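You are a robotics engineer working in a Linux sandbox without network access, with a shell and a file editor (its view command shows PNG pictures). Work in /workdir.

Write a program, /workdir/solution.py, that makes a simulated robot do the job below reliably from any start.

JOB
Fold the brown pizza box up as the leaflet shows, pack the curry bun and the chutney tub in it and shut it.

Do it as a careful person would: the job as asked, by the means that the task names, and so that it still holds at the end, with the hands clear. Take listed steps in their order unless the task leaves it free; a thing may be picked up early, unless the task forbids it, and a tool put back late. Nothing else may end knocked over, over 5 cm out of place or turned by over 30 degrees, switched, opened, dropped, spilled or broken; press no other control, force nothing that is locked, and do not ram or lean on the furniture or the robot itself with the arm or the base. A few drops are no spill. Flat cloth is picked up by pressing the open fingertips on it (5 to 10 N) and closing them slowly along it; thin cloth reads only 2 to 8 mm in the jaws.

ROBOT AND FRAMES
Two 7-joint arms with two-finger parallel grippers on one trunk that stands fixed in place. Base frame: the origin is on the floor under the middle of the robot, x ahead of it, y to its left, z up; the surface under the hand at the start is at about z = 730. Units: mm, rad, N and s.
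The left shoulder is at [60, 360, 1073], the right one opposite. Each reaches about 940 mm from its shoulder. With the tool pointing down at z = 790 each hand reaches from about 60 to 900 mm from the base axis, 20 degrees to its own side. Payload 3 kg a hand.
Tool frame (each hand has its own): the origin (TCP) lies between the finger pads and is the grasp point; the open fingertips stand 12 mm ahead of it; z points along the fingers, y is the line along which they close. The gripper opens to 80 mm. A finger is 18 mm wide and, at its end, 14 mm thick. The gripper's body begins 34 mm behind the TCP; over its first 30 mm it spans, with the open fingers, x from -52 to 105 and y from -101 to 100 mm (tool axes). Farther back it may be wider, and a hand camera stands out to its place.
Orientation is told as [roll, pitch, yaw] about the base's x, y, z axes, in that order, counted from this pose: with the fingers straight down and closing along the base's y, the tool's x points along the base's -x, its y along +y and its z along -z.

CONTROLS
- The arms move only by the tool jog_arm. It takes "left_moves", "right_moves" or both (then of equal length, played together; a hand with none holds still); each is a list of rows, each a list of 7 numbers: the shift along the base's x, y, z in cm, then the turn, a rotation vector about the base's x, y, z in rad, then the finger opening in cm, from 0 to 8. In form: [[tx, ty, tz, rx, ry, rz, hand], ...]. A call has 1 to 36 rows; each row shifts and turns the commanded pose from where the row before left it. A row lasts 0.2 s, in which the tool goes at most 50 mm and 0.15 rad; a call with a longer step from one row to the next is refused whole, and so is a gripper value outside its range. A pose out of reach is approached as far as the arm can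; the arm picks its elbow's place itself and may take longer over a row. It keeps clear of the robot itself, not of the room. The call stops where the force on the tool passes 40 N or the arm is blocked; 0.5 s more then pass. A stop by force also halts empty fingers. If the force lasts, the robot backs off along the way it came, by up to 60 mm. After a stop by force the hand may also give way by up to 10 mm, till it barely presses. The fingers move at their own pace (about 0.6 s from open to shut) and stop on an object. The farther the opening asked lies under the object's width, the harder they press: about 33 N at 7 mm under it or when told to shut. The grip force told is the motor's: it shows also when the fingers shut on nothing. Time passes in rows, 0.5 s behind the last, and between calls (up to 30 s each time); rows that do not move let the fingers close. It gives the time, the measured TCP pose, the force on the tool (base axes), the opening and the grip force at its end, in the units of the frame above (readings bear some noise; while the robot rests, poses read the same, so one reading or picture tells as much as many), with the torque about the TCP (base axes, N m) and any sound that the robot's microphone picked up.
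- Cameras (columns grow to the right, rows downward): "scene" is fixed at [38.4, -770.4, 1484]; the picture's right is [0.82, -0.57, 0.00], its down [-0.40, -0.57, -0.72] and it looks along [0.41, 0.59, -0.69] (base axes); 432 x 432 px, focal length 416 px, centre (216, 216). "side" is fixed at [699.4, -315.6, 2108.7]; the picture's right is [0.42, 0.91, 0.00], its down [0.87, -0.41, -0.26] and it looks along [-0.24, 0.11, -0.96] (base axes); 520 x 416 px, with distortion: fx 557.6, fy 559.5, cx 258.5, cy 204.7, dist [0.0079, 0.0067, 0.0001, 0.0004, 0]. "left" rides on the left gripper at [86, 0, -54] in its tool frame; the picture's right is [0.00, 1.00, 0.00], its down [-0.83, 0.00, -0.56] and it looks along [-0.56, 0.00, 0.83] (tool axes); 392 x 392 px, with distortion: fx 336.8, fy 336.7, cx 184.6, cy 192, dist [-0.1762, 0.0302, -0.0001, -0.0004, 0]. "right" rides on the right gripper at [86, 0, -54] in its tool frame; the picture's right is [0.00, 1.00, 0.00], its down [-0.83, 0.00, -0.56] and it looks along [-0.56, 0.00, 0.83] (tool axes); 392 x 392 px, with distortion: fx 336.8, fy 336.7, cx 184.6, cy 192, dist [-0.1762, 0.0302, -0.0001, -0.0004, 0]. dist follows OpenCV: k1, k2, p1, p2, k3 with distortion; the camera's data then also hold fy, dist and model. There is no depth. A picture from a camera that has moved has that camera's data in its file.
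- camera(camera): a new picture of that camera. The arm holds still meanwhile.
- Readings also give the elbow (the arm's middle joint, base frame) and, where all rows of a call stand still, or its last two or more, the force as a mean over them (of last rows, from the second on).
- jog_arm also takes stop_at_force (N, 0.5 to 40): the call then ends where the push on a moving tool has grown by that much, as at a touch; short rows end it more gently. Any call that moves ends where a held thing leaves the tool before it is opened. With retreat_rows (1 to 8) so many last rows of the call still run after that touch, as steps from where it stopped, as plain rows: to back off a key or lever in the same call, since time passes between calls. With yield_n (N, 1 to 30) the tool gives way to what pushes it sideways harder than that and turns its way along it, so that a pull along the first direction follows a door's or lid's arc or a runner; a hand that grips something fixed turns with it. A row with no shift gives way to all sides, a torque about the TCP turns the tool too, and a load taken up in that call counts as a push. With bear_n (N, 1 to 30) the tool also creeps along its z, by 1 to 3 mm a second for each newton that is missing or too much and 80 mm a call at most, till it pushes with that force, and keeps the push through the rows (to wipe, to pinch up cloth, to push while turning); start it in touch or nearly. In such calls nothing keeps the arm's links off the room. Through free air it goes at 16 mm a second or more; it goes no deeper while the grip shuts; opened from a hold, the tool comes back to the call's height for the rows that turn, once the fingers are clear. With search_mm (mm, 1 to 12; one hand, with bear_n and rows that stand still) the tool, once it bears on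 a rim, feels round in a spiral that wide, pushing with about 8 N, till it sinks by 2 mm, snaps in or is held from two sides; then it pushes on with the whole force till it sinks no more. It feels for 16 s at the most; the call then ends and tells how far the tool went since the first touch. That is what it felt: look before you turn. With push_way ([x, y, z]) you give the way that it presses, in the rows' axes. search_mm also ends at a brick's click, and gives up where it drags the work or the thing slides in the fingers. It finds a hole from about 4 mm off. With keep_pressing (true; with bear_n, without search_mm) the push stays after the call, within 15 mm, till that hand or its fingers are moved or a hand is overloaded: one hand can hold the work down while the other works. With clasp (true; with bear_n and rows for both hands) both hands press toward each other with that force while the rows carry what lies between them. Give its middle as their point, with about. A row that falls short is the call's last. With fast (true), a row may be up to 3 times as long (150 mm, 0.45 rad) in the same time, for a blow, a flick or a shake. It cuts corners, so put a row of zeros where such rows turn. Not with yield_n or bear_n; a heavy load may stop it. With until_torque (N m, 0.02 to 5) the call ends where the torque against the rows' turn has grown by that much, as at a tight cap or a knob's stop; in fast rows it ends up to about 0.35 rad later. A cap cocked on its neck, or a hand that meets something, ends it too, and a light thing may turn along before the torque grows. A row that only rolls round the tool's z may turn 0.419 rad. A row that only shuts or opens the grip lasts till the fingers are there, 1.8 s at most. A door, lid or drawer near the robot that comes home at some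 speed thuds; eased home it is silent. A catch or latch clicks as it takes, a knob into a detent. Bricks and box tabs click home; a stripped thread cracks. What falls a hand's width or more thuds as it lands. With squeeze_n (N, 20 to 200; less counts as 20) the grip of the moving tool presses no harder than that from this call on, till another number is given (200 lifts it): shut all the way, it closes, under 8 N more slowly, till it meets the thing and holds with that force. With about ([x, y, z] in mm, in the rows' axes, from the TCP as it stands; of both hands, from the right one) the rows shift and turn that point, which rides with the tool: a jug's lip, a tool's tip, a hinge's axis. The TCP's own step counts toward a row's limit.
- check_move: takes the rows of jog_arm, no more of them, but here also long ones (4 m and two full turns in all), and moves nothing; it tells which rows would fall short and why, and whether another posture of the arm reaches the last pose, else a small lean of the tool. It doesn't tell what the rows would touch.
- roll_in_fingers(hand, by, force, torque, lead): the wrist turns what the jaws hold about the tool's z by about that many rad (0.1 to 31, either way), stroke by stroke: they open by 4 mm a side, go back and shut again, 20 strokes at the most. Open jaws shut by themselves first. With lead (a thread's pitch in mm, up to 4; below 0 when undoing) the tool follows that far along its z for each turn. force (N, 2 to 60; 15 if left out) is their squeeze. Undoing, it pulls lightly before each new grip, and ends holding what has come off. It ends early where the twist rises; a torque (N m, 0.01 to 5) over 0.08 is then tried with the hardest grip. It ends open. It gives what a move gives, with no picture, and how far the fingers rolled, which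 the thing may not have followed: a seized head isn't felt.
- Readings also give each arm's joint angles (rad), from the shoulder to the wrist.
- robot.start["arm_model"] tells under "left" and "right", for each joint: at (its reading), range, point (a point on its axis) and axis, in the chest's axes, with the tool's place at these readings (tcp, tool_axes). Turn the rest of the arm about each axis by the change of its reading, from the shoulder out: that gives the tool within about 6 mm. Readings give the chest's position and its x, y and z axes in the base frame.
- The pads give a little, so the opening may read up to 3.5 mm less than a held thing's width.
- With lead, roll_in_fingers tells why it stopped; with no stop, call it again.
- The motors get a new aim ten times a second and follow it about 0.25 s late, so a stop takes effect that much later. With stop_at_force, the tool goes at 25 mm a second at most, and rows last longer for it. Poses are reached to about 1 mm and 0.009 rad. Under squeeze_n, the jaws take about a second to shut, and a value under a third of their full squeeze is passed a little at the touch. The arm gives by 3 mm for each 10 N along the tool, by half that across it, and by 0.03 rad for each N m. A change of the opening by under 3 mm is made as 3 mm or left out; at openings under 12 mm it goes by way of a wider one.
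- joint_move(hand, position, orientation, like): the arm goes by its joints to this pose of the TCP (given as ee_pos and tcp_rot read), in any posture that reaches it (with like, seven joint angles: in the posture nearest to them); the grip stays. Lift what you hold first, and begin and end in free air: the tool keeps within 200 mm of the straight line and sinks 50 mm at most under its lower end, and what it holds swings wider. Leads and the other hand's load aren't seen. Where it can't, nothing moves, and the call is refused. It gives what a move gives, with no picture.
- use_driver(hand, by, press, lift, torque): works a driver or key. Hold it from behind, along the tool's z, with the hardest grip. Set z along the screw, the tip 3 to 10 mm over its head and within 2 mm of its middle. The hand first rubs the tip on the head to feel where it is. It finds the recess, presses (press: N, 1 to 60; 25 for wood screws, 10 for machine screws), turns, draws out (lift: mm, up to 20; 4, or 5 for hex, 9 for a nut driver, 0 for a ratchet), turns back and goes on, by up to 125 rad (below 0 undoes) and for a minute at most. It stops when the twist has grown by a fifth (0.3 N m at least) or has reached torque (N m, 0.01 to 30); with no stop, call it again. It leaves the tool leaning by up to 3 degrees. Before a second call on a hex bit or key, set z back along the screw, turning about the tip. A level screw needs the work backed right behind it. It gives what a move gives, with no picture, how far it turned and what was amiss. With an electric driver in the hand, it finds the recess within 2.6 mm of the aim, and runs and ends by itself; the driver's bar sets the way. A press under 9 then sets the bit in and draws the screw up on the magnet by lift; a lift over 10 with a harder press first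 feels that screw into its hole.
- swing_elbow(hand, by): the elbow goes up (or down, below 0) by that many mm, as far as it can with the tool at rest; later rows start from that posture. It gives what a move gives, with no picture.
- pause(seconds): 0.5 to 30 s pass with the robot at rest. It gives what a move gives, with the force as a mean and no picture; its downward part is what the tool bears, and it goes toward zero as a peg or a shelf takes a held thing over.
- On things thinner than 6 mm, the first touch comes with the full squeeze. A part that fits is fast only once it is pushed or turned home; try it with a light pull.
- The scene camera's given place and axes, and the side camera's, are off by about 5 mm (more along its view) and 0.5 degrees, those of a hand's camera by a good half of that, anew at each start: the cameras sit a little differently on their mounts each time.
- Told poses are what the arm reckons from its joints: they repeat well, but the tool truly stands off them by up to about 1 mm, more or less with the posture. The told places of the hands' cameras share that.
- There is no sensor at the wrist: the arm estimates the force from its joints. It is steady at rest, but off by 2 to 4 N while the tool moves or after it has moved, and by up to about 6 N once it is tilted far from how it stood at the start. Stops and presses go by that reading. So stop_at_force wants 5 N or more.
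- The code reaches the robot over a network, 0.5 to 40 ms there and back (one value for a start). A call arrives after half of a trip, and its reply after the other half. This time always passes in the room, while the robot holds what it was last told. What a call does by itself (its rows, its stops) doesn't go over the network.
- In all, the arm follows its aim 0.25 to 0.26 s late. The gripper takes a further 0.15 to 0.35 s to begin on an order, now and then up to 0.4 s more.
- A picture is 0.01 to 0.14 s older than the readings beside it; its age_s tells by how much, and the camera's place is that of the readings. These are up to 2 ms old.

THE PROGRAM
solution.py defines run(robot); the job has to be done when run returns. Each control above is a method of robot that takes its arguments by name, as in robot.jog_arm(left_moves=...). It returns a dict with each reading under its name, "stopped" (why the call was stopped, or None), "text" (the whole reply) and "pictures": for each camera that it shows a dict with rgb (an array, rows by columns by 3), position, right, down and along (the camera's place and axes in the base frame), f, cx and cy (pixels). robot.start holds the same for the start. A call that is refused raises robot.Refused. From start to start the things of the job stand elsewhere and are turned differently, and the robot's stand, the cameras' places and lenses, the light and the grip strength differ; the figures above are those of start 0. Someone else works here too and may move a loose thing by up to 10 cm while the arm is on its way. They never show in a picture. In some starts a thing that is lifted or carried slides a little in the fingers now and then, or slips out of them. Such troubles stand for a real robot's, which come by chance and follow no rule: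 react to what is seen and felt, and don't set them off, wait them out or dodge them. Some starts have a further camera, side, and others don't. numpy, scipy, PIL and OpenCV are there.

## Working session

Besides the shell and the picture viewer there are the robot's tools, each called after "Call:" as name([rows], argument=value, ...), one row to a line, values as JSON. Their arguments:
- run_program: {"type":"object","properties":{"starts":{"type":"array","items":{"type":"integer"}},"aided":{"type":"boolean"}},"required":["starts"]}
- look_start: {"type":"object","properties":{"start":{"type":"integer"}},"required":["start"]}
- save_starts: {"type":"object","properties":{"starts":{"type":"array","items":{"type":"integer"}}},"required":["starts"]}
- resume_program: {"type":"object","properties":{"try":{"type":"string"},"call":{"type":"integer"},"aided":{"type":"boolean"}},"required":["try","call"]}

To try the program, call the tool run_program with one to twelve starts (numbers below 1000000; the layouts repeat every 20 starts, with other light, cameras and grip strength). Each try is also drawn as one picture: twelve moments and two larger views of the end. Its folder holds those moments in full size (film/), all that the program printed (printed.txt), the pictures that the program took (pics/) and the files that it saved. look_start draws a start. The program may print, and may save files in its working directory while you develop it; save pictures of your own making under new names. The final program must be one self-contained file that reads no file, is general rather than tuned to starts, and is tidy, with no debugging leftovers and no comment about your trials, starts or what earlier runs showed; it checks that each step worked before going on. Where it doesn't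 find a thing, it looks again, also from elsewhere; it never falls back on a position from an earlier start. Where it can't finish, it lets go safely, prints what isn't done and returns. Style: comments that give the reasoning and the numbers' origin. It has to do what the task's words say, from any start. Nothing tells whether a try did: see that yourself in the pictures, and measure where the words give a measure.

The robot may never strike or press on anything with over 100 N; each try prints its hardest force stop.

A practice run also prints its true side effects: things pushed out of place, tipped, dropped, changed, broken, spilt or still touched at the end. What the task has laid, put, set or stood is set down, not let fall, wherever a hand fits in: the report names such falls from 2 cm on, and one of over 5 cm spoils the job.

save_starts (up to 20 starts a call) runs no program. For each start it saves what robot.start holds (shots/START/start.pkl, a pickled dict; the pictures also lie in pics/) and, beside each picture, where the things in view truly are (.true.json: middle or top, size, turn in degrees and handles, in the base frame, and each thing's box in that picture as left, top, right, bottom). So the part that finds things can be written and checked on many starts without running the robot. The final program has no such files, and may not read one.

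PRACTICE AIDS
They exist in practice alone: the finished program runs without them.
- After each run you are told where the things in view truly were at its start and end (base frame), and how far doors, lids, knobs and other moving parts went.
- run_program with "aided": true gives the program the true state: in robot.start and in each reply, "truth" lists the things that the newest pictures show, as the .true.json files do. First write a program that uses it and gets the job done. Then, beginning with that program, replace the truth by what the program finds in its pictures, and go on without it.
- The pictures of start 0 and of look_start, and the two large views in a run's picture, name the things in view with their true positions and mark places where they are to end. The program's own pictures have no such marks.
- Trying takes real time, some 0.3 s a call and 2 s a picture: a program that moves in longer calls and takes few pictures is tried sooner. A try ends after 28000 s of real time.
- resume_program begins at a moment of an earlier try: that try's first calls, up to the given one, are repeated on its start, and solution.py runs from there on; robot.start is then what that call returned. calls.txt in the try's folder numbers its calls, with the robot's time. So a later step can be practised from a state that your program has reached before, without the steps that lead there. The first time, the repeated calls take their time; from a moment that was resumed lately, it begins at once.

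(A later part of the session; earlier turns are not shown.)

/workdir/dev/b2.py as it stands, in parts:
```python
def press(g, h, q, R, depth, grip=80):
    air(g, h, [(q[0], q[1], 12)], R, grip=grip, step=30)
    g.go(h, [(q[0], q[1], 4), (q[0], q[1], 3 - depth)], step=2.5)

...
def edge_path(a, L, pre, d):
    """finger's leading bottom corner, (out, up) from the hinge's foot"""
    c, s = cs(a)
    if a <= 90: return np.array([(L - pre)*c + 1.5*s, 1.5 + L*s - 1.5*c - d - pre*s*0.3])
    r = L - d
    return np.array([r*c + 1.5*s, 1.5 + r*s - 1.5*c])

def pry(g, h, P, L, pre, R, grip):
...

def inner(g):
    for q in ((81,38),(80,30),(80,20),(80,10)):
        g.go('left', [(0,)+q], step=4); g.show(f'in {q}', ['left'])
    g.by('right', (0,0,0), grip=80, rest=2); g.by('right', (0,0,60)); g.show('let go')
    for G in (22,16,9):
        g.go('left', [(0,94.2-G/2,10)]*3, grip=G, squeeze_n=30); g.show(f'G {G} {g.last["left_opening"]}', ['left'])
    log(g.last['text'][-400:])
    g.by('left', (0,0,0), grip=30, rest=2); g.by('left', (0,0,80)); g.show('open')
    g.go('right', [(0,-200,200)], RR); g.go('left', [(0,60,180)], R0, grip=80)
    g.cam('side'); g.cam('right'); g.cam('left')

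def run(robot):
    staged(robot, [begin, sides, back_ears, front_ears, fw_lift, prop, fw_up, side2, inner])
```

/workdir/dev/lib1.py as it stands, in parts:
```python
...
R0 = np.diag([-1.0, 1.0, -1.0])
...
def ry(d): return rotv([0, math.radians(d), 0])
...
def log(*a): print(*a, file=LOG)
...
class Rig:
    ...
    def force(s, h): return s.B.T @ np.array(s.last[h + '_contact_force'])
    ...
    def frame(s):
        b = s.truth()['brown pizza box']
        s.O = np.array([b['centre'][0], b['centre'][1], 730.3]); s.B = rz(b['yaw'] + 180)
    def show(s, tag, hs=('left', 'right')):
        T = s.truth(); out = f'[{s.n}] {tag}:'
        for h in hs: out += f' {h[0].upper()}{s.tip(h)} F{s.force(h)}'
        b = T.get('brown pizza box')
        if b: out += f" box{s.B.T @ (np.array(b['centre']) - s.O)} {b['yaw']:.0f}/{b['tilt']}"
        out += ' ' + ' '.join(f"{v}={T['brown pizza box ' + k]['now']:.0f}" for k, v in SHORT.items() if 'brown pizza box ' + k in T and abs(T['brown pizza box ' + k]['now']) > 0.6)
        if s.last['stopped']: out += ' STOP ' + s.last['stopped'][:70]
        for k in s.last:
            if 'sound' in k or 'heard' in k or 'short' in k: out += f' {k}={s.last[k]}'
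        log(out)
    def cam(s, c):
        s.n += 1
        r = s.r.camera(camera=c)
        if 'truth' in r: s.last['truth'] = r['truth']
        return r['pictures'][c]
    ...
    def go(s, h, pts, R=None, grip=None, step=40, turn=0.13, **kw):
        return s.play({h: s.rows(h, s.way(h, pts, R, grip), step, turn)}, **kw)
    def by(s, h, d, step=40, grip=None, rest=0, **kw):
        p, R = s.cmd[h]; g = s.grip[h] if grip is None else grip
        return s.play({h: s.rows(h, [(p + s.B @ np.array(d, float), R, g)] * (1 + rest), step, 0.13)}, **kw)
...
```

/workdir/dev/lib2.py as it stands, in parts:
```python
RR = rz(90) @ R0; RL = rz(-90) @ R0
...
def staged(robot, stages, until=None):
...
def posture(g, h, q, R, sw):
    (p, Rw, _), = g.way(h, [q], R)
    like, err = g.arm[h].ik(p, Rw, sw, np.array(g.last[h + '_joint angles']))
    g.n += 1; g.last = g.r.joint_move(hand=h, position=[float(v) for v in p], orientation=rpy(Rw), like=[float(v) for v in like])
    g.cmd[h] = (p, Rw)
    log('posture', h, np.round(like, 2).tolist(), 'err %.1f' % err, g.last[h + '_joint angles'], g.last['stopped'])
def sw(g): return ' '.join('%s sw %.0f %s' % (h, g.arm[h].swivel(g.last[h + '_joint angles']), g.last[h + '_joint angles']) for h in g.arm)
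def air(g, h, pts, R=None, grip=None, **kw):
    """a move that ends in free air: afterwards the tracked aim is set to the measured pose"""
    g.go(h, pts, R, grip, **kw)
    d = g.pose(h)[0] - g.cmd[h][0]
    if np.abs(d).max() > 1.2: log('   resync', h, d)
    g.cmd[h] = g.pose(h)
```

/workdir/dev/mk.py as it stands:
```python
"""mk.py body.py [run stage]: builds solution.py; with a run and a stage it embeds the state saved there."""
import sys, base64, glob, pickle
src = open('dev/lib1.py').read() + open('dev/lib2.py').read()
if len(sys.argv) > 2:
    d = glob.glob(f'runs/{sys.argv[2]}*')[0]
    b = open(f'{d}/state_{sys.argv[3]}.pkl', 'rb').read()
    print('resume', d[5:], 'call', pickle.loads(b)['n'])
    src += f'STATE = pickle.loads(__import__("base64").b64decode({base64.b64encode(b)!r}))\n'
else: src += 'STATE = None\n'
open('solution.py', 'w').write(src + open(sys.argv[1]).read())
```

Call:
resume_program(try="027_start4", call=76, aided=true)

```text
start 4: the program ran to its end; ended at 198 s after 23 calls; force stops 0; side effects: none; picture: runs/028_start4/film.png
truly, at the start (base frame, mm): brown pizza box middle [441.0, -192.0, 731.0], turned 177.0 degrees; curry bun middle [603.0, 105.0, 757.0], turned 141.0 degrees; brown pizza box inside top [441.0, -194.0, 733.0], turned 177.0 degrees; chutney tub middle [672.0, 191.0, 756.0], turned 141.0 degrees; serving board middle [628.0, 136.0, 736.0], turned 141.0 degrees; pizza box leaflet middle [787.0, -308.0, 863.0], turned -98.0 degrees; brown pizza box left back ear middle [543.0, -310.0, 731.0], turned to 0.0 degrees (shut 90.0, open 0.0); brown pizza box left lid wing middle [528.0, -421.0, 731.0], turned to 0.0 degrees (shut 90.0, open 0.0); brown pizza box back wall middle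 [435.0, -305.0, 731.0], turned to -0.0 degrees (shut 90.0, open 0.0); brown pizza box lid middle [430.0, -413.0, 731.0], turned to 0.0 degrees (shut 90.0, open 0.0); brown pizza box left side middle [549.0, -198.0, 731.0], turned to 0.0 degrees (shut 90.0, open 0.0); brown pizza box inner wall middle [449.0, -30.0, 731.0], turned to 0.0 degrees (shut 90.0, open 0.0); brown pizza box left front ear middle [554.0, -82.0, 731.0], turned to -0.0 degrees (shut 90.0, open 0.0); brown pizza box wall top middle [448.0, -54.0, 731.0], turned to -0.0 degrees (shut 90.0, open 0.0); teal t-shirt middle [571.0, 490.0, 752.0], its own corners (two of the hem, then the upper outer ends) [[521.0, 467.0, 733.0], [576.0, 496.0, 732.0], [604.0, 428.0, 731.0], [528.0, 605.0, 731.0]], the middle of its top edge [617.0, 525.0, 732.0], 22% lying open; brown pizza box lid flap middle [424.0, -517.0, 731.0], turned to 0.0 degrees (shut 90.0, open 0.0)
truly, at the end (base frame, mm): brown pizza box middle [443.0, -190.0, 731.0], turned 177.0 degrees; curry bun middle [603.0, 105.0, 757.0], turned 141.0 degrees; brown pizza box inside top [443.0, -191.0, 733.0], turned 177.0 degrees; chutney tub middle [672.0, 191.0, 756.0], turned 141.0 degrees; brown pizza box inner wall middle [448.0, -87.0, 784.0], turned to 36.6 degrees (shut 90.0, open 0.0); brown pizza box wall top middle [449.0, -70.0, 767.0], turned to 53.2 degrees (shut 90.0, open 0.0); brown pizza box left front ear middle [517.0, -97.0, 760.0], turned to 71.1 degrees (shut 90.0, open 0.0); brown pizza box right front ear middle [377.0, -90.0, 761.0], turned to 74.1 degrees (shut 90.0, open 0.0); brown pizza box front wall middle [449.0, -84.0, 748.0], turned to 48.4 degrees (shut 90.0, open 0.0); brown pizza box left side middle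 [536.0, -195.0, 752.0], turned to 70.6 degrees (shut 90.0, open 0.0); brown pizza box right side middle [348.0, -185.0, 751.0], turned to 67.3 degrees (shut 90.0, open 0.0); brown pizza box lid middle [431.0, -411.0, 732.0], turned to -0.1 degrees (shut 90.0, open 0.0); brown pizza box left back ear middle [509.0, -287.0, 760.0], turned to 76.4 degrees (shut 90.0, open 0.0); brown pizza box right back ear middle [365.0, -280.0, 760.0], turned to 75.4 degrees (shut 90.0, open 0.0); brown pizza box back wall middle [437.0, -303.0, 732.0], turned to 0.1 degrees (shut 90.0, open 0.0); brown pizza box left lid wing middle [529.0, -419.0, 732.0], turned to 0.1 degrees (shut 90.0, open 0.0)
truly, parts that move: brown pizza box left back ear turns from 90 (shut) to 0 (open) degrees: 0 at the start, 0 to 78.3 on the way, 76.4 at the end; brown pizza box left lid wing turns from 90 (shut) to 0 (open) degrees: 0 at the start, 0 to 0.1 on the way, 0.1 at the end; brown pizza box back wall turns from 90 (shut) to 0 (open) degrees: -0 at the start, -0.1 to 2.3 on the way, 0.1 at the end; brown pizza box lid turns from 90 (shut) to 0 (open) degrees: 0 at the start, -0.3 to 2.2 on the way, -0.1 at the end; brown pizza box left side turns from 90 (shut) to 0 (open) degrees: 0 at the start, 0 to 90 on the way, 70.6 at the end; brown pizza box inner wall turns from 90 (shut) to 0 (open) degrees: 0 at the start, 0 to 76.3 on the way, 36.6 at the end; brown pizza box left front ear turns from 90 (shut) to 0 (open) degrees: -0 at the start, -0 to 110 on the way, 71.1 at the end; brown pizza box wall top turns from 90 (shut) to 0 (open) degrees: -0 at the start, -0 to 97.6 on the way, 53.2 at the end
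```

```bash
cd /workdir; ./lg 's/Lbe=7. Rbe=7.//'; ./pv 3 560
```

```text
/workdir/runs/028_start4
[79] let go: L[ 1.  86.2 54.5] F[-0.   2.3  6.1] R[ 85.7 -64.5  68.9] F[ 0.1 -0.3 -0.3] box[ 0.1 -2.   0.7] 177/0 Ls=88 Rs=72 Lfe=90 Rfe=124  fw=91 wt=64 iw=11
[82] pinched 2.6: L[ 0.3 85.9 53.1] F[ 0.8 -0.1  3.2] R[-86.6 -65.    8.7] F[ 0.9 -1.3 -0.4] box[ 0.2 -3.   1.7] 177/0 Ls=88 Rs=89 Lfe=90 Rfe=90  fw=90 wt=69 iw=9
[83] roof down: L[ 1.5 82.5 47. ] F[-2.2  2.6  4.4] box[ 1.2 -3.9  0.7] 177/0 Ls=89 Rs=89 Lfe=90 Rfe=90  fw=91 wt=80 iw=9
-- saved side2 83
[84] in (81, 38): L[ 1.8 79.5 41.1] F[0.1 2.2 6.4] box[ 1.2 -3.9  1.7] 177/0 Ls=89 Rs=89 Lfe=90 Rfe=90  fw=91 wt=93 iw=11
[85] in (80, 30): L[ 1.8 77.6 34.4] F[-0.5  0.1  6.9] box[ 0.2 -4.   1.7] 177/0 Ls=90 Rs=90 Lfe=90 Rfe=90  fw=91 wt=98 iw=22
[86] in (80, 20): L[ 1.1 77.3 22.3] F[-1.4 -2.1  4.8] box[ 0.1 -2.   0.7] 177/0 Ls=90 Rs=90 Lfe=90 Rfe=90  fw=90 wt=98 iw=42
[87] in (80, 10): L[ 0.9 78.  12.4] F[-0.8 -1.3  2.9] box[ 0.2 -3.   1.7] 177/0 Ls=90 Rs=90 Lfe=90 Rfe=90  fw=90 wt=98 iw=53
[89] let go: L[ 1.3 78.9 10.3] F[ 0.4 -0.4 -0.5] R[-86.7 -65.8  68.3] F[ 1.2 -1.6 -0.2] box[-1.1  1.9  1.7] 177/0 Ls=90 Rs=90 Lfe=90 Rfe=90  fw=90 wt=97 iw=51
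[90] G 22 24.2: L[ 0.8 82.2 10.5] F[-0.3 -0.3  1.5] Ls=90 Rs=90 Lfe=90 Rfe=90  fw=90 wt=96 iw=60
[91] G 16 21.6: L[ 1.3 84.8 11. ] F[-1.1  0.6  1.8] box[-1.2  2.9  1.7] 177/0 Ls=89 Rs=89 Lfe=90 Rfe=90  fw=89 wt=92 iw=68
[92] G 9 20.2: L[ 1.4 88.5 11.1] F[-1.2 -0.6  2.1] box[-1.3  5.9  1.7] 177/0 Ls=89 Rs=89 Lfe=90 Rfe=90  fw=89 wt=86 iw=76
ight_mean force: [0.16, -0.03, -1.06]
right_wrist_torque: [-0.13, 0.03, 0.01]
right_opening: 79.7
right_grip_force: 0.0
right_joint angles: [2.236, -0.138, -1.827, 2.929, 1.056, 0.119, -2.169]
right_elbow: [162.0, -361.0, 1383.1]
left joints allow a turn about the tool's z of: [5.061, -1.396]
chest position: [-0.0, 0.1, 1073.0]
chest axes: [[1.0, 0.0, 0.0001], [0.0, 1.0, 0.0], [-0.0001, 0.0, 1.0]]
[94] open: L[ 1.  89.  89.8] F[-0.4  0.5 -1.8] R[-86.8 -65.   68.5] F[ 0.  -0.8 -0.2] box[-1.8 15.9 60.7] 177/13 Ls=88 Rs=88 Lfe=89 Rfe=89  fw=87 wt=80 iw=65 bw=2 lid=2
-- saved inner 99
['130_side.png', '131_right.png', '132_left.png']
```

```bash
cd /workdir; python3 - <<'E'
s=open('dev/b2.py').read()
i=s.index('def inner'); 
s=s[:i]+'''def inner(g):
    for q in ((81,38),(80,30),(80,20),(80,10)):
        g.go('left', [(0,)+q], step=4)
    g.by('right', (0,0,0), grip=80, rest=2); g.by('right', (0,0,60)); g.show('let go')

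def click(g):
    def sh(t): g.show(f'{t} {g.last["left_opening"]} {g.last["left_grip_force"]}', ['left'])
    g.go('left', [(0,85,10)]*8, grip=9, squeeze_n=30, step=2); sh('sq30')
    g.by('left', (0,0,0), rest=5); sh('wait')
    g.by('left', (0,0,0), rest=5, grip=0); sh('shut')
    g.by('left', (0,0,0), rest=5, grip=0, squeeze_n=50); sh('sq50')
    g.by('left', (0,0,0), rest=5, grip=0, squeeze_n=200); sh('sq200')
    g.cam('left'); g.cam('right')
    g.by('left', (0,0,0), rest=5, grip=30); sh('open')

def run(robot):
    staged(robot, [begin, sides, back_ears, front_ears, fw_lift, prop, fw_up, side2, inner, click])
'''
open('dev/b2.py','w').write(s)
E
python3 dev/mk.py dev/b2.py 028 side2
```

```text
resume 028_start4 call 83
```

Call:
resume_program(try="028_start4", call=83, aided=true)

```text
start 4: the program ran to its end; ended at 199 s after 14 calls; force stops 0; side effects: bun box front is still touched; bun box inner is still touched; picture: runs/029_start4/film.png
truly, at the start (base frame, mm): brown pizza box middle [441.0, -192.0, 731.0], turned 177.0 degrees; curry bun middle [603.0, 105.0, 757.0], turned 141.0 degrees; brown pizza box inside top [441.0, -194.0, 733.0], turned 177.0 degrees; chutney tub middle [672.0, 191.0, 756.0], turned 141.0 degrees; serving board middle [628.0, 136.0, 736.0], turned 141.0 degrees; pizza box leaflet middle [787.0, -308.0, 863.0], turned -98.0 degrees; brown pizza box left back ear middle [543.0, -310.0, 731.0], turned to 0.0 degrees (shut 90.0, open 0.0); brown pizza box left lid wing middle [528.0, -421.0, 731.0], turned to 0.0 degrees (shut 90.0, open 0.0); brown pizza box back wall middle [435.0, -305.0, 731.0], turned to -0.0 degrees (shut 90.0, open 0.0); brown pizza box lid middle [430.0,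 -413.0, 731.0], turned to 0.0 degrees (shut 90.0, open 0.0); brown pizza box left side middle [549.0, -198.0, 731.0], turned to 0.0 degrees (shut 90.0, open 0.0); brown pizza box inner wall middle [449.0, -30.0, 731.0], turned to 0.0 degrees (shut 90.0, open 0.0); brown pizza box left front ear middle [554.0, -82.0, 731.0], turned to -0.0 degrees (shut 90.0, open 0.0); brown pizza box wall top middle [448.0, -54.0, 731.0], turned to -0.0 degrees (shut 90.0, open 0.0); teal t-shirt middle [571.0, 490.0, 752.0], its own corners (two of the hem, then the upper outer ends) [[521.0, 467.0, 733.0], [576.0, 496.0, 732.0], [604.0, 428.0, 731.0], [528.0, 605.0, 731.0]], the middle of its top edge [617.0, 525.0, 732.0], 22% lying open; brown pizza box lid flap middle [424.0, -517.0, 731.0], turned to 0.0 degrees (shut 90.0, open 0.0)
truly, at the end (base frame, mm): brown pizza box middle [444.0, -187.0, 731.0], turned 177.0 degrees; curry bun middle [603.0, 105.0, 757.0], turned 141.0 degrees; brown pizza box inside top [444.0, -188.0, 733.0], turned 177.0 degrees; chutney tub middle [672.0, 191.0, 756.0], turned 141.0 degrees; brown pizza box inner wall middle [448.0, -111.0, 758.0], turned to 69.6 degrees (shut 90.0, open 0.0); brown pizza box front wall middle [449.0, -94.0, 753.0], turned to 87.6 degrees (shut 90.0, open 0.0); brown pizza box wall top middle [449.0, -97.0, 775.0], turned to 80.4 degrees (shut 90.0, open 0.0); brown pizza box right front ear middle [388.0, -95.0, 754.0], turned to 89.4 degrees (shut 90.0, open 0.0); brown pizza box right back ear middle [375.0, -277.0, 754.0], turned to 75.5 degrees (shut 90.0, open 0.0); brown pizza box right side middle [357.0, -182.0, 753.0], turned to 88.1 degrees (shut 90.0, open 0.0); brown pizza box left side middle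 [531.0, -191.0, 753.0], turned to 88.1 degrees (shut 90.0, open 0.0); brown pizza box back wall middle [437.0, -300.0, 731.0], turned to 0.0 degrees (shut 90.0, open 0.0); brown pizza box left back ear middle [502.0, -284.0, 754.0], turned to 76.5 degrees (shut 90.0, open 0.0); brown pizza box right lid wing middle [333.0, -405.0, 732.0], turned to 0.0 degrees (shut 90.0, open 0.0); brown pizza box lid middle [431.0, -407.0, 731.0], turned to -0.0 degrees (shut 90.0, open 0.0); brown pizza box left lid wing middle [530.0, -416.0, 732.0], turned to 0.1 degrees (shut 90.0, open 0.0)
truly, parts that move: brown pizza box left back ear turns from 90 (shut) to 0 (open) degrees: 0 at the start, 0 to 76.5 on the way, 76.5 at the end; brown pizza box left lid wing turns from 90 (shut) to 0 (open) degrees: 0 at the start, 0 to 0.1 on the way, 0.1 at the end; brown pizza box back wall turns from 90 (shut) to 0 (open) degrees: -0 at the start, -0 to 0.3 on the way, 0 at the end; brown pizza box lid turns from 90 (shut) to 0 (open) degrees: 0 at the start, -0.3 to 0 on the way, -0 at the end; brown pizza box left side turns from 90 (shut) to 0 (open) degrees: 0 at the start, 0 to 90 on the way, 88.1 at the end; brown pizza box inner wall turns from 90 (shut) to 0 (open) degrees: 0 at the start, 0 to 78.4 on the way, 69.6 at the end; brown pizza box left front ear turns from 90 (shut) to 0 (open) degrees: -0 at the start, -0 to 90.3 on the way, 89.7 at the end; brown pizza box wall top turns from 90 (shut) to 0 (open) degrees: -0 at the start, -0 to 97.8 on the way, 80.4 at the end
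```

```bash
cd /workdir; ./lg 's/Lbe=7. Rbe=7.//'; ./pv 2 560
```

```text
/workdir/runs/029_start4
[89] let go: L[ 1.  78.9 10. ] F[ 0.7 -1.   0. ] R[-87.1 -65.7  68.1] F[ 0.6 -1.7 -0.5] box[-0.1  2.   0.7] 177/0 Ls=90 Rs=90 Lfe=90 Rfe=90  fw=90 wt=97 iw=51
-- saved inner 89
[90] sq30 21.1 21.0: L[ 1.2 84.1 11.2] F[-0.4 -0.1  1.2] box[-1.1  1.9  1.7] 177/0 Ls=89 Rs=89 Lfe=90 Rfe=90  fw=89 wt=88 iw=73
[91] wait 20.9 20.7: L[ 1.2 84.1 11.1] F[-0.2 -0.   1.2] box[-1.1  1.9  1.7] 177/0 Ls=89 Rs=89 Lfe=90 Rfe=90  fw=90 wt=87 iw=74
[92] shut 20.4 20.0: L[ 1.2 84.2 11.1] F[-0.3 -0.   1. ] box[-1.1  1.9  1.7] 177/0 Ls=89 Rs=89 Lfe=90 Rfe=90  fw=90 wt=86 iw=76
[93] sq50 20.4 18.9: L[ 1.2 84.3 11. ] F[-0.4  0.3  0.9] box[-1.1  1.9  1.7] 177/0 Ls=89 Rs=89 Lfe=90 Rfe=90  fw=90 wt=85 iw=77
[94] sq200 19.9 18.9: L[ 1.2 84.3 11. ] F[-0.4  0.3  0.9] box[-1.1  1.9  1.7] 177/0 Ls=89 Rs=89 Lfe=90 Rfe=90  fw=90 wt=84 iw=78
[97] open 30.7 1.2: L[ 1.1 84.2 10.5] F[ 0.  -0.9 -0.2] box[-0.3  5.   0.7] 177/0 Ls=88 Rs=88 Rfe=89 Rbe=76 fw=88 wt=80 iw=70
-- saved click 97
['129_left.png', '130_right.png']
```

View /workdir/tmp/a.png

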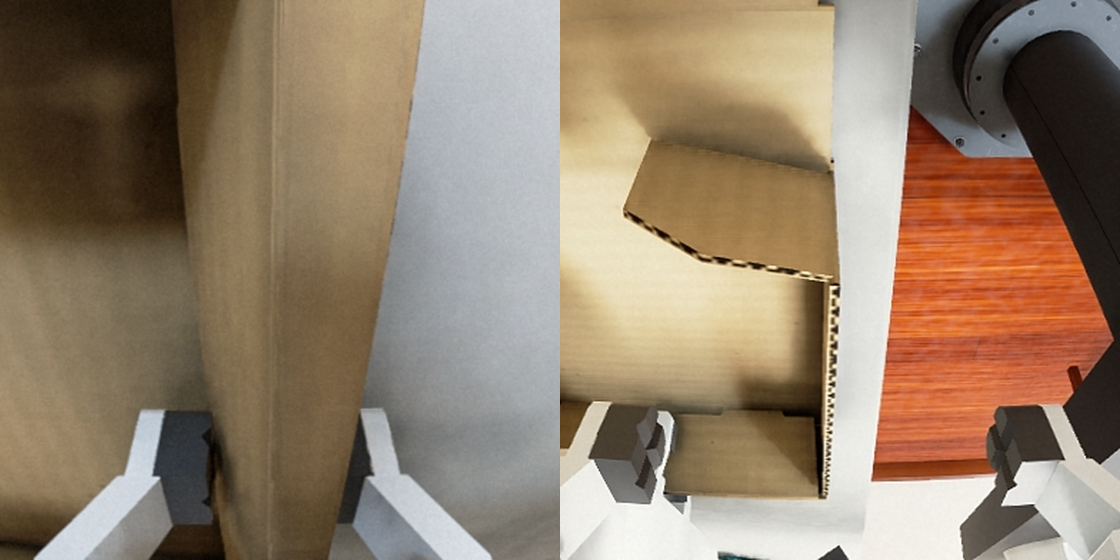

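```bash
cd /workdir; python3 - <<'E'
s=open('dev/b2.py').read()
i=s.index('def click'); 
s=s[:i]+'''def click(g):
    def sh(t):
        g.show(f'{t} {g.last["left_opening"]} {g.last["left_grip_force"]}', ['left'])
        return g.last["left_opening"] < 13
    g.go('left', [(0,80,4.5)], step=2); sh('low')
    for k in range(3):
        g.go('left', [(0,85,4.5)]*8, grip=0, squeeze_n=200, step=2)
        if sh('shut'): break
        g.by('left', (0,0,0), rest=12)
        if sh('wait'): break
        g.by('left', (0,0,0), rest=2, grip=32); sh('open')
    log([l for l in g.last['text'].split('\\n') if 'left_' not in l and 'right_' not in l and 'chest' not in l])
    g.by('left', (0,0,0), rest=5, grip=30); sh('open')

def run(robot):
    staged(robot, [begin, sides, back_ears, front_ears, fw_lift, prop, fw_up, side2, inner, click])
'''
open('dev/b2.py','w').write(s)
E
python3 dev/mk.py dev/b2.py 029 inner
```

```text
resume 029_start4 call 89
```

Call:
resume_program(try="029_start4", call=89, aided=true)

```text
start 4: the program ran to its end; ended at 193 s after 3 calls; force stops 0; side effects: none; picture: runs/030_start4/film.png
truly, at the start (base frame, mm): brown pizza box middle [441.0, -192.0, 731.0], turned 177.0 degrees; curry bun middle [603.0, 105.0, 757.0], turned 141.0 degrees; brown pizza box inside top [441.0, -194.0, 733.0], turned 177.0 degrees; chutney tub middle [672.0, 191.0, 756.0], turned 141.0 degrees; serving board middle [628.0, 136.0, 736.0], turned 141.0 degrees; pizza box leaflet middle [787.0, -308.0, 863.0], turned -98.0 degrees; brown pizza box left back ear middle [543.0, -310.0, 731.0], turned to 0.0 degrees (shut 90.0, open 0.0); brown pizza box left lid wing middle [528.0, -421.0, 731.0], turned to 0.0 degrees (shut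 90.0, open 0.0); brown pizza box back wall middle [435.0, -305.0, 731.0], turned to -0.0 degrees (shut 90.0, open 0.0); brown pizza box lid middle [430.0, -413.0, 731.0], turned to 0.0 degrees (shut 90.0, open 0.0); brown pizza box left side middle [549.0, -198.0, 731.0], turned to 0.0 degrees (shut 90.0, open 0.0); brown pizza box inner wall middle [449.0, -30.0, 731.0], turned to 0.0 degrees (shut 90.0, open 0.0); brown pizza box left front ear middle [554.0, -82.0, 731.0], turned to -0.0 degrees (shut 90.0, open 0.0); brown pizza box wall top middle [448.0, -54.0, 731.0], turned to -0.0 degrees (shut 90.0, open 0.0); teal t-shirt middle [571.0, 490.0, 752.0], its own corners (two of the hem, then the upper outer ends) [[521.0, 467.0, 733.0], [576.0, 496.0, 732.0], [604.0, 428.0, 731.0], [528.0, 605.0, 731.0]], the middle of its top edge [617.0, 525.0, 732.0], 22% lying open; brown pizza box lid flap middle [424.0, -517.0, 731.0], turned to 0.0 degrees (shut 90.0, open 0.0)
truly, at the end (base frame, mm): brown pizza box middle [443.0, -195.0, 732.0], turned 177.0 degrees; curry bun middle [603.0, 105.0, 757.0], turned 141.0 degrees; brown pizza box inside top [443.0, -197.0, 733.0], turned 177.0 degrees; chutney tub middle [672.0, 191.0, 756.0], turned 141.0 degrees; brown pizza box front wall middle [448.0, -104.0, 753.0], turned to 89.7 degrees (shut 90.0, open 0.0); brown pizza box inner wall middle [447.0, -111.0, 755.0], turned to 105.3 degrees (shut 90.0, open 0.0); brown pizza box wall top middle [447.0, -107.0, 776.0], turned to 73.3 degrees (shut 90.0, open 0.0); brown pizza box left front ear middle [507.0, -110.0, 754.0], turned to 89.5 degrees (shut 90.0, open 0.0); brown pizza box right front ear middle [388.0, -104.0, 754.0], turned to 89.5 degrees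 (shut 90.0, open 0.0); brown pizza box right back ear middle [374.0, -286.0, 754.0], turned to 75.4 degrees (shut 90.0, open 0.0); brown pizza box right side middle [356.0, -191.0, 753.0], turned to 88.3 degrees (shut 90.0, open 0.0); brown pizza box left side middle [530.0, -200.0, 753.0], turned to 88.3 degrees (shut 90.0, open 0.0); brown pizza box back wall middle [437.0, -308.0, 732.0], turned to -0.0 degrees (shut 90.0, open 0.0); brown pizza box left back ear middle [501.0, -292.0, 754.0], turned to 76.5 degrees (shut 90.0, open 0.0); brown pizza box right lid wing middle [332.0, -414.0, 732.0], turned to 0.0 degrees (shut 90.0, open 0.0); brown pizza box lid middle [431.0, -416.0, 731.0], turned to 0.0 degrees (shut 90.0, open 0.0)
truly, parts that move: brown pizza box left back ear turns from 90 (shut) to 0 (open) degrees: 0 at the start, 0 to 76.5 on the way, 76.5 at the end; brown pizza box left lid wing turns from 90 (shut) to 0 (open) degrees: 0 at the start, 0 to 0.1 on the way, 0.1 at the end; brown pizza box back wall turns from 90 (shut) to 0 (open) degrees: -0 at the start, -0.1 to -0 on the way, -0 at the end; brown pizza box lid turns from 90 (shut) to 0 (open) degrees: 0 at the start, 0 to 0.1 on the way, 0 at the end; brown pizza box left side turns from 90 (shut) to 0 (open) degrees: 0 at the start, 0 to 90 on the way, 88.3 at the end; brown pizza box inner wall turns from 90 (shut) to 0 (open) degrees: 0 at the start, 0 to 109 on the way, 105.3 at the end; brown pizza box left front ear turns from 90 (shut) to 0 (open) degrees: -0 at the start, -0 to 90 on the way, 89.5 at the end; brown pizza box wall top turns from 90 (shut) to 0 (open) degrees: -0 at the start, -0 to 97.8 on the way, 73.3 at the end
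```

```bash
cd /workdir; ./lg 's/Lbe=7. Rbe=7.//'
```

```text
/workdir/runs/030_start4
[90] low 31.2 3.0: L[ 1.5 79.9  5.7] F[0.  1.1 2.2] box[-0.2  3.   0.7] 177/0 Ls=90 Rs=90 Lfe=90 Rfe=90  fw=90 wt=96 iw=51
[91] shut 9.1 19.7: L[ 0.8 83.9  4.7] F[-0.7 -0.  -1.6] box[-0.8 -4.   1.7] 177/0 Ls=88 Rs=88 Lfe=90 Rfe=90  fw=90 wt=71 iw=109
['time: 191.3', "left joints allow a turn about the tool's z of: [5.061, -1.396]"]
[92] open 30.0 0.0: L[ 0.8 83.9  4.7] F[-0.6 -0.  -1.6] box[-0.8 -3.   1.7] 177/0 Ls=88 Rs=88 Lfe=90 Rfe=90  fw=90 wt=73 iw=105
-- saved click 92
```

```bash
cd /workdir; cat dev/vis.py; cat tmp/r.py; ls shots/4 shots/4/pics; ls runs/013_start4/pics | head
```

```text
import numpy as np, cv2, json
from PIL import Image
def load(path):
    p=json.load(open(path.replace('.png','.json')))
    p={k:(np.array(v,float) if isinstance(v,list) else v) for k,v in p.items()}
    p['rgb']=np.array(Image.open(path).convert('RGB'))
    return p
def project(pic,P):
    d=np.asarray(P,float)-pic['position']
    z=d@pic['along']; x=d@pic['right']/z; y=d@pic['down']/z
    if 'dist' in pic:
        k1,k2,p1,p2,k3=pic['dist']; r2=x*x+y*y; g=1+k1*r2+k2*r2*r2+k3*r2**3
        x,y=x*g+2*p1*x*y+p2*(r2+2*x*x), y*g+p1*(r2+2*y*y)+2*p2*x*y
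    return np.stack([pic['cx']+pic['f']*x,pic['cy']+pic.get('fy',pic['f'])*y],-1)
def rectify(pic,c,yaw,urange,vrange,z,s):
    u=np.arange(urange[0],urange[1],1/s); v=np.arange(vrange[0],vrange[1],1/s)
    V,U=np.meshgrid(v,u)
    cs,sn=np.cos(yaw),np.sin(yaw)
    P=np.stack([c[0]+cs*U-sn*V,c[1]+sn*U+cs*V,np.full_like(U,z)],-1)
    q=project(pic,P).astype(np.float32)
    return cv2.remap(pic['rgb'],q[...,0]-0.5,q[...,1]-0.5,cv2.INTER_CUBIC)
import sys; sys.path.insert(0,'dev')
from vis import *
for n,vr in (('020',(-140,200)),('022',(-370,-30))):
    p=load(f'runs/002_start0/pics/{n}_right.png')
    s=4
    im=rectify(p,(393,-231),np.radians(2.9),(-140,140),vr,733,s)
    for u in range(-140,140,20):
        cv2.line(im,(0,(u+140)*s),(12,(u+140)*s),(0,0,255),1); cv2.putText(im,str(u),(14,(u+140)*s+4),0,0.4,(0,0,255))
        for v in range(vr[0]//20*20,vr[1],20): cv2.circle(im,((v-vr[0])*s,(u+140)*s),1,(0,0,255),-1)
    for v in range(vr[0]//20*20,vr[1],20):
        cv2.putText(im,str(v),((v-vr[0])*s-10,12),0,0.4,(0,0,255))
    Image.fromarray(im).save(f'tmp/r{n}.png')
shots/4:
pics
start.pkl

shots/4/pics:
000_left.json
000_left.png
000_left.true.json
000_right.json
000_right.png
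000_right.true.json
000_scene.json
000_scene.png
000_scene.true.json
000_side.json
000_side.png
000_side.true.json
000_left.json
000_left.png
000_right.json
000_right.png
000_scene.json
000_scene.png
000_side.json
000_side.png
004_left.json
004_left.png
```

View /workdir/tmp/r022.png

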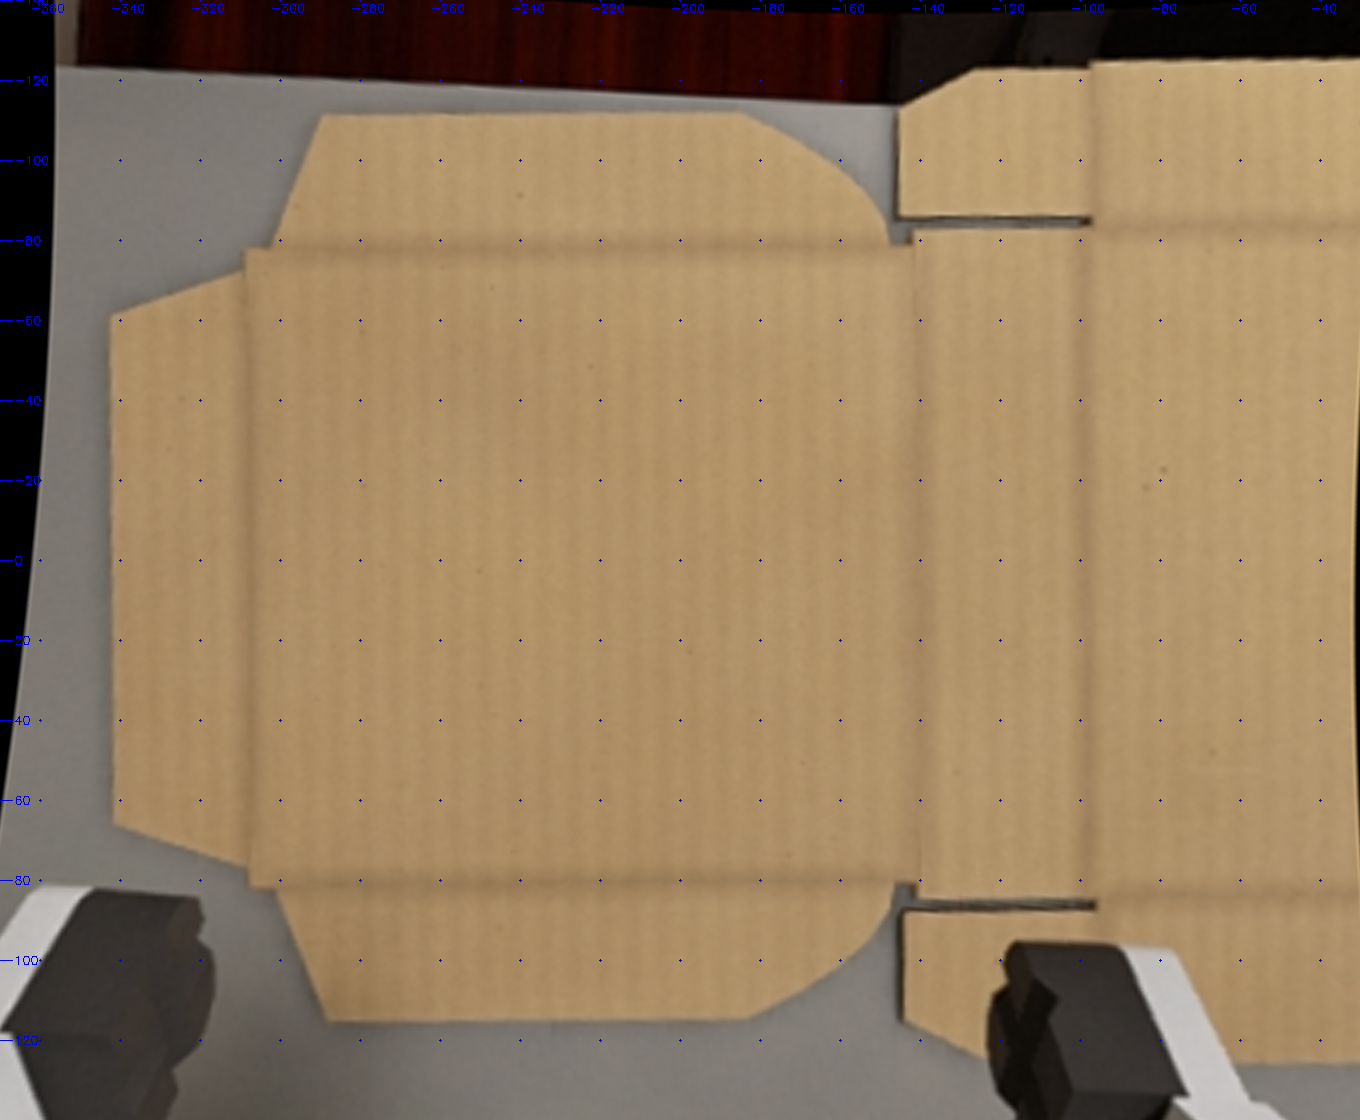

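```bash
cd /workdir; python3 - <<'E'
s=open('dev/lib1.py').read()
s=s.replace("""        for k in s.last:
            if 'sound' in k or 'heard' in k or 'short' in k: out += f' {k}={s.last[k]}'
""","""        for l in s.last.get('text', '').split('\\n'):
            if l and not l.startswith(('left', 'right', 'chest', 'time', 'stopped')): out += ' | ' + l[:80]
""")
open('dev/lib1.py','w').write(s)
s=open('dev/b2.py').read()
i=s.index('def run'); 
s=s[:i]+'''def seat(g):
    g.by('left', (0,0,60)); g.frame()
    air(g, 'left', [(0,88,56)], R0, grip=0)
    for w in (46,43,40):
        g.go('left', [(0,88,w)], step=2); g.show(f'seat {w}', ['left'])
    g.go('left', [(0,88,60)]); g.show('seated')

def slide(g):
    g.go('right', [(0,-200,150)], RR)
    air(g, 'left', [(0,88,60)]*3, R0, grip=40); g.go('left', [(0,88,25)], step=15)
    g.by('left', (0,0,0), grip=0, rest=4, squeeze_n=20)
    g.by('left', (0,80,0), step=15); g.show('slid', ['left']); g.frame()
    g.by('left', (0,0,0), grip=40, rest=2); g.by('left', (0,0,60)); g.frame(); g.show('free')

def earmax(g):
    g.go('left', [(0,200,150)], R0, grip=80); posture(g, 'left', (0,100,150), RL, 35)
    press(g, 'left', (0,60), RL, 5)
    posture(g, 'right', (60,-120,150), RR, 55)
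    air(g, 'right', [(56,-112,70), (56,-112,20)], RR, grip=0)
    g.go('right', [(56,-90,20),(52,-70,20),(55,-55,20)], step=10); g.show('ear', ['right'])
    for u in (60,64,67,70,73):
        g.go('right', [(u,-50,20)], step=3); g.show(f'ear {u}', ['right'])
    g.go('right', [(52,-55,20),(52,-75,20),(56,-112,20),(56,-112,70)], step=15); g.show('ear rest')

def overfold(g, h, P, L):
    g.go(h, [P((L+4,2)), P((L-3,2))], step=10)
    g.go(h, [P(edge_path(a,L,5,8)) for a in range(20,91,10)] + [P(edge_path(a,L,0,8)) for a in (100,110,120)], step=6); g.show('over 120', [h])
    for a in (135,150,165):
        g.go(h, [P(edge_path(a,L,0,8))], step=3); g.show(f'over {a}', [h])
        if np.linalg.norm(g.force(h)) > 14: break
    g.go(h, [P(edge_path(b,L,0,8)) for b in range(a-15,40,-15)] + [P((L,L)), P((L,70))], step=20); g.show('rest')

def wings(g):
    g.go('right', [(0,-280,90)], RR, grip=80)
    g.go('left', [(0,60,90),(0,-165,90)], RL); press(g, 'left', (0,-165), RL, 10); g.frame(); log(sw(g))
    for sg in (1,-1):
        R = ry(2.5*sg) @ RR
        def P(q): return np.array([sg*(81.8 + q[0] - 39.5), -278, q[1] + 2.3])
        g.go('right', [P((45,70))], R, grip=80)
        P = pry(g, 'right', P, 34, 9, R, 80); g.frame()
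        overfold(g, 'right', P, 34)

def flap(g):
    def P(q): return np.array([0, -307.5 - q[0] - 9, q[1]])
    g.go('right', [P((45,70))], RR, grip=0)
    P = pry(g, 'right', P, 34.5, 9, RR, 0); g.frame()
    overfold(g, 'right', P, 34.5)
    g.cam('side'); g.cam('right')

def run(robot):
    staged(robot, [begin, sides, back_ears, front_ears, fw_lift, prop, fw_up, side2, inner, click, seat, slide, earmax, wings, flap])
'''
open('dev/b2.py','w').write(s)
E
python3 dev/mk.py dev/b2.py 030 click
```

```text
resume 030_start4 call 92
```

Call:
resume_program(try="030_start4", call=92, aided=true)

```text
start 4: the program ran to its end; ended at 379 s after 104 calls; force stops 5, the hardest at 40 N; side effects: bun box lid is still touched; picture: runs/031_start4/film.png
truly, at the start (base frame, mm): brown pizza box middle [441.0, -192.0, 731.0], turned 177.0 degrees; curry bun middle [603.0, 105.0, 757.0], turned 141.0 degrees; brown pizza box inside top [441.0, -194.0, 733.0], turned 177.0 degrees; chutney tub middle [672.0, 191.0, 756.0], turned 141.0 degrees; serving board middle [628.0, 136.0, 736.0], turned 141.0 degrees; pizza box leaflet middle [787.0, -308.0, 863.0], turned -98.0 degrees; brown pizza box left back ear middle [543.0, -310.0, 731.0], turned to 0.0 degrees (shut 90.0, open 0.0); brown pizza box left lid wing middle [528.0, -421.0, 731.0], turned to 0.0 degrees (shut 90.0, open 0.0); brown pizza box back wall middle [435.0, -305.0, 731.0], turned to -0.0 degrees (shut 90.0, open 0.0); brown pizza box lid middle [430.0, -413.0, 731.0], turned to 0.0 degrees (shut 90.0, open 0.0); brown pizza box left side middle [549.0, -198.0, 731.0], turned to 0.0 degrees (shut 90.0, open 0.0); brown pizza box inner wall middle [449.0, -30.0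, 731.0], turned to 0.0 degrees (shut 90.0, open 0.0); brown pizza box left front ear middle [554.0, -82.0, 731.0], turned to -0.0 degrees (shut 90.0, open 0.0); brown pizza box wall top middle [448.0, -54.0, 731.0], turned to -0.0 degrees (shut 90.0, open 0.0); teal t-shirt middle [571.0, 490.0, 752.0], its own corners (two of the hem, then the upper outer ends) [[521.0, 467.0, 733.0], [576.0, 496.0, 732.0], [604.0, 428.0, 731.0], [528.0, 605.0, 731.0]], the middle of its top edge [617.0, 525.0, 732.0], 22% lying open; brown pizza box lid flap middle [424.0, -517.0, 731.0], turned to 0.0 degrees (shut 90.0, open 0.0)
truly, at the end (base frame, mm): brown pizza box middle [469.0, -106.0, 731.0], turned 179.0 degrees; curry bun middle [603.0, 105.0, 757.0], turned 141.0 degrees; brown pizza box inside top [469.0, -108.0, 733.0], turned 179.0 degrees; chutney tub middle [672.0, 191.0, 756.0], turned 141.0 degrees; brown pizza box lid middle [465.0, -328.0, 731.0], turned to -0.0 degrees (shut 90.0, open 0.0); brown pizza box back wall middle [467.0, -220.0, 731.0], turned to -0.0 degrees (shut 90.0, open 0.0); brown pizza box right lid wing middle [367.0, -329.0, 732.0], turned to 0.2 degrees (shut 90.0, open 0.0); brown pizza box lid flap middle [464.0, -431.0, 732.0], turned to 0.5 degrees (shut 90.0, open 0.0); brown pizza box right back ear middle [404.0, -200.0, 753.0], turned to 75.2 degrees (shut 90.0, open 0.0); brown pizza box left lid wing middle [564.0, -332.0, 732.0], turned to 0.1 degrees (shut 90.0, open 0.0); brown pizza box right side middle [382.0, -105.0, 753.0], turned to 88.5 degrees (shut 90.0, open 0.0); brown pizza box left side middle [556.0, -108.0, 753.0], turned to 88.5 degrees (shut 90.0, open 0.0); brown pizza box inner wall middle [471.0,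 -22.0, 754.0], turned to 97.9 degrees (shut 90.0, open 0.0); brown pizza box wall top middle [471.0, -18.0, 775.0], turned to 81.0 degrees (shut 90.0, open 0.0); brown pizza box front wall middle [471.0, -14.0, 753.0], turned to 89.4 degrees (shut 90.0, open 0.0); pizza box leaflet middle [787.0, -308.0, 863.0], turned -98.0 degrees
truly, parts that move: brown pizza box left back ear turns from 90 (shut) to 0 (open) degrees: 0 at the start, 0 to 172 on the way, 98.9 at the end; brown pizza box left lid wing turns from 90 (shut) to 0 (open) degrees: 0 at the start, 0 to 0.1 on the way, 0.1 at the end; brown pizza box back wall turns from 90 (shut) to 0 (open) degrees: -0 at the start, -0.1 to -0 on the way, -0 at the end; brown pizza box lid turns from 90 (shut) to 0 (open) degrees: 0 at the start, 0 to 0.2 on the way, -0 at the end; brown pizza box left side turns from 90 (shut) to 0 (open) degrees: 0 at the start, 0 to 89.9 on the way, 88.5 at the end; brown pizza box inner wall turns from 90 (shut) to 0 (open) degrees: 0 at the start, 0 to 109 on the way, 97.9 at the end; brown pizza box left front ear turns from 90 (shut) to 0 (open) degrees: -0 at the start, -0 to -0 on the way, -0 at the end; brown pizza box wall top turns from 90 (shut) to 0 (open) degrees: -0 at the start, -0 to 96.7 on the way, 81 at the end
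```

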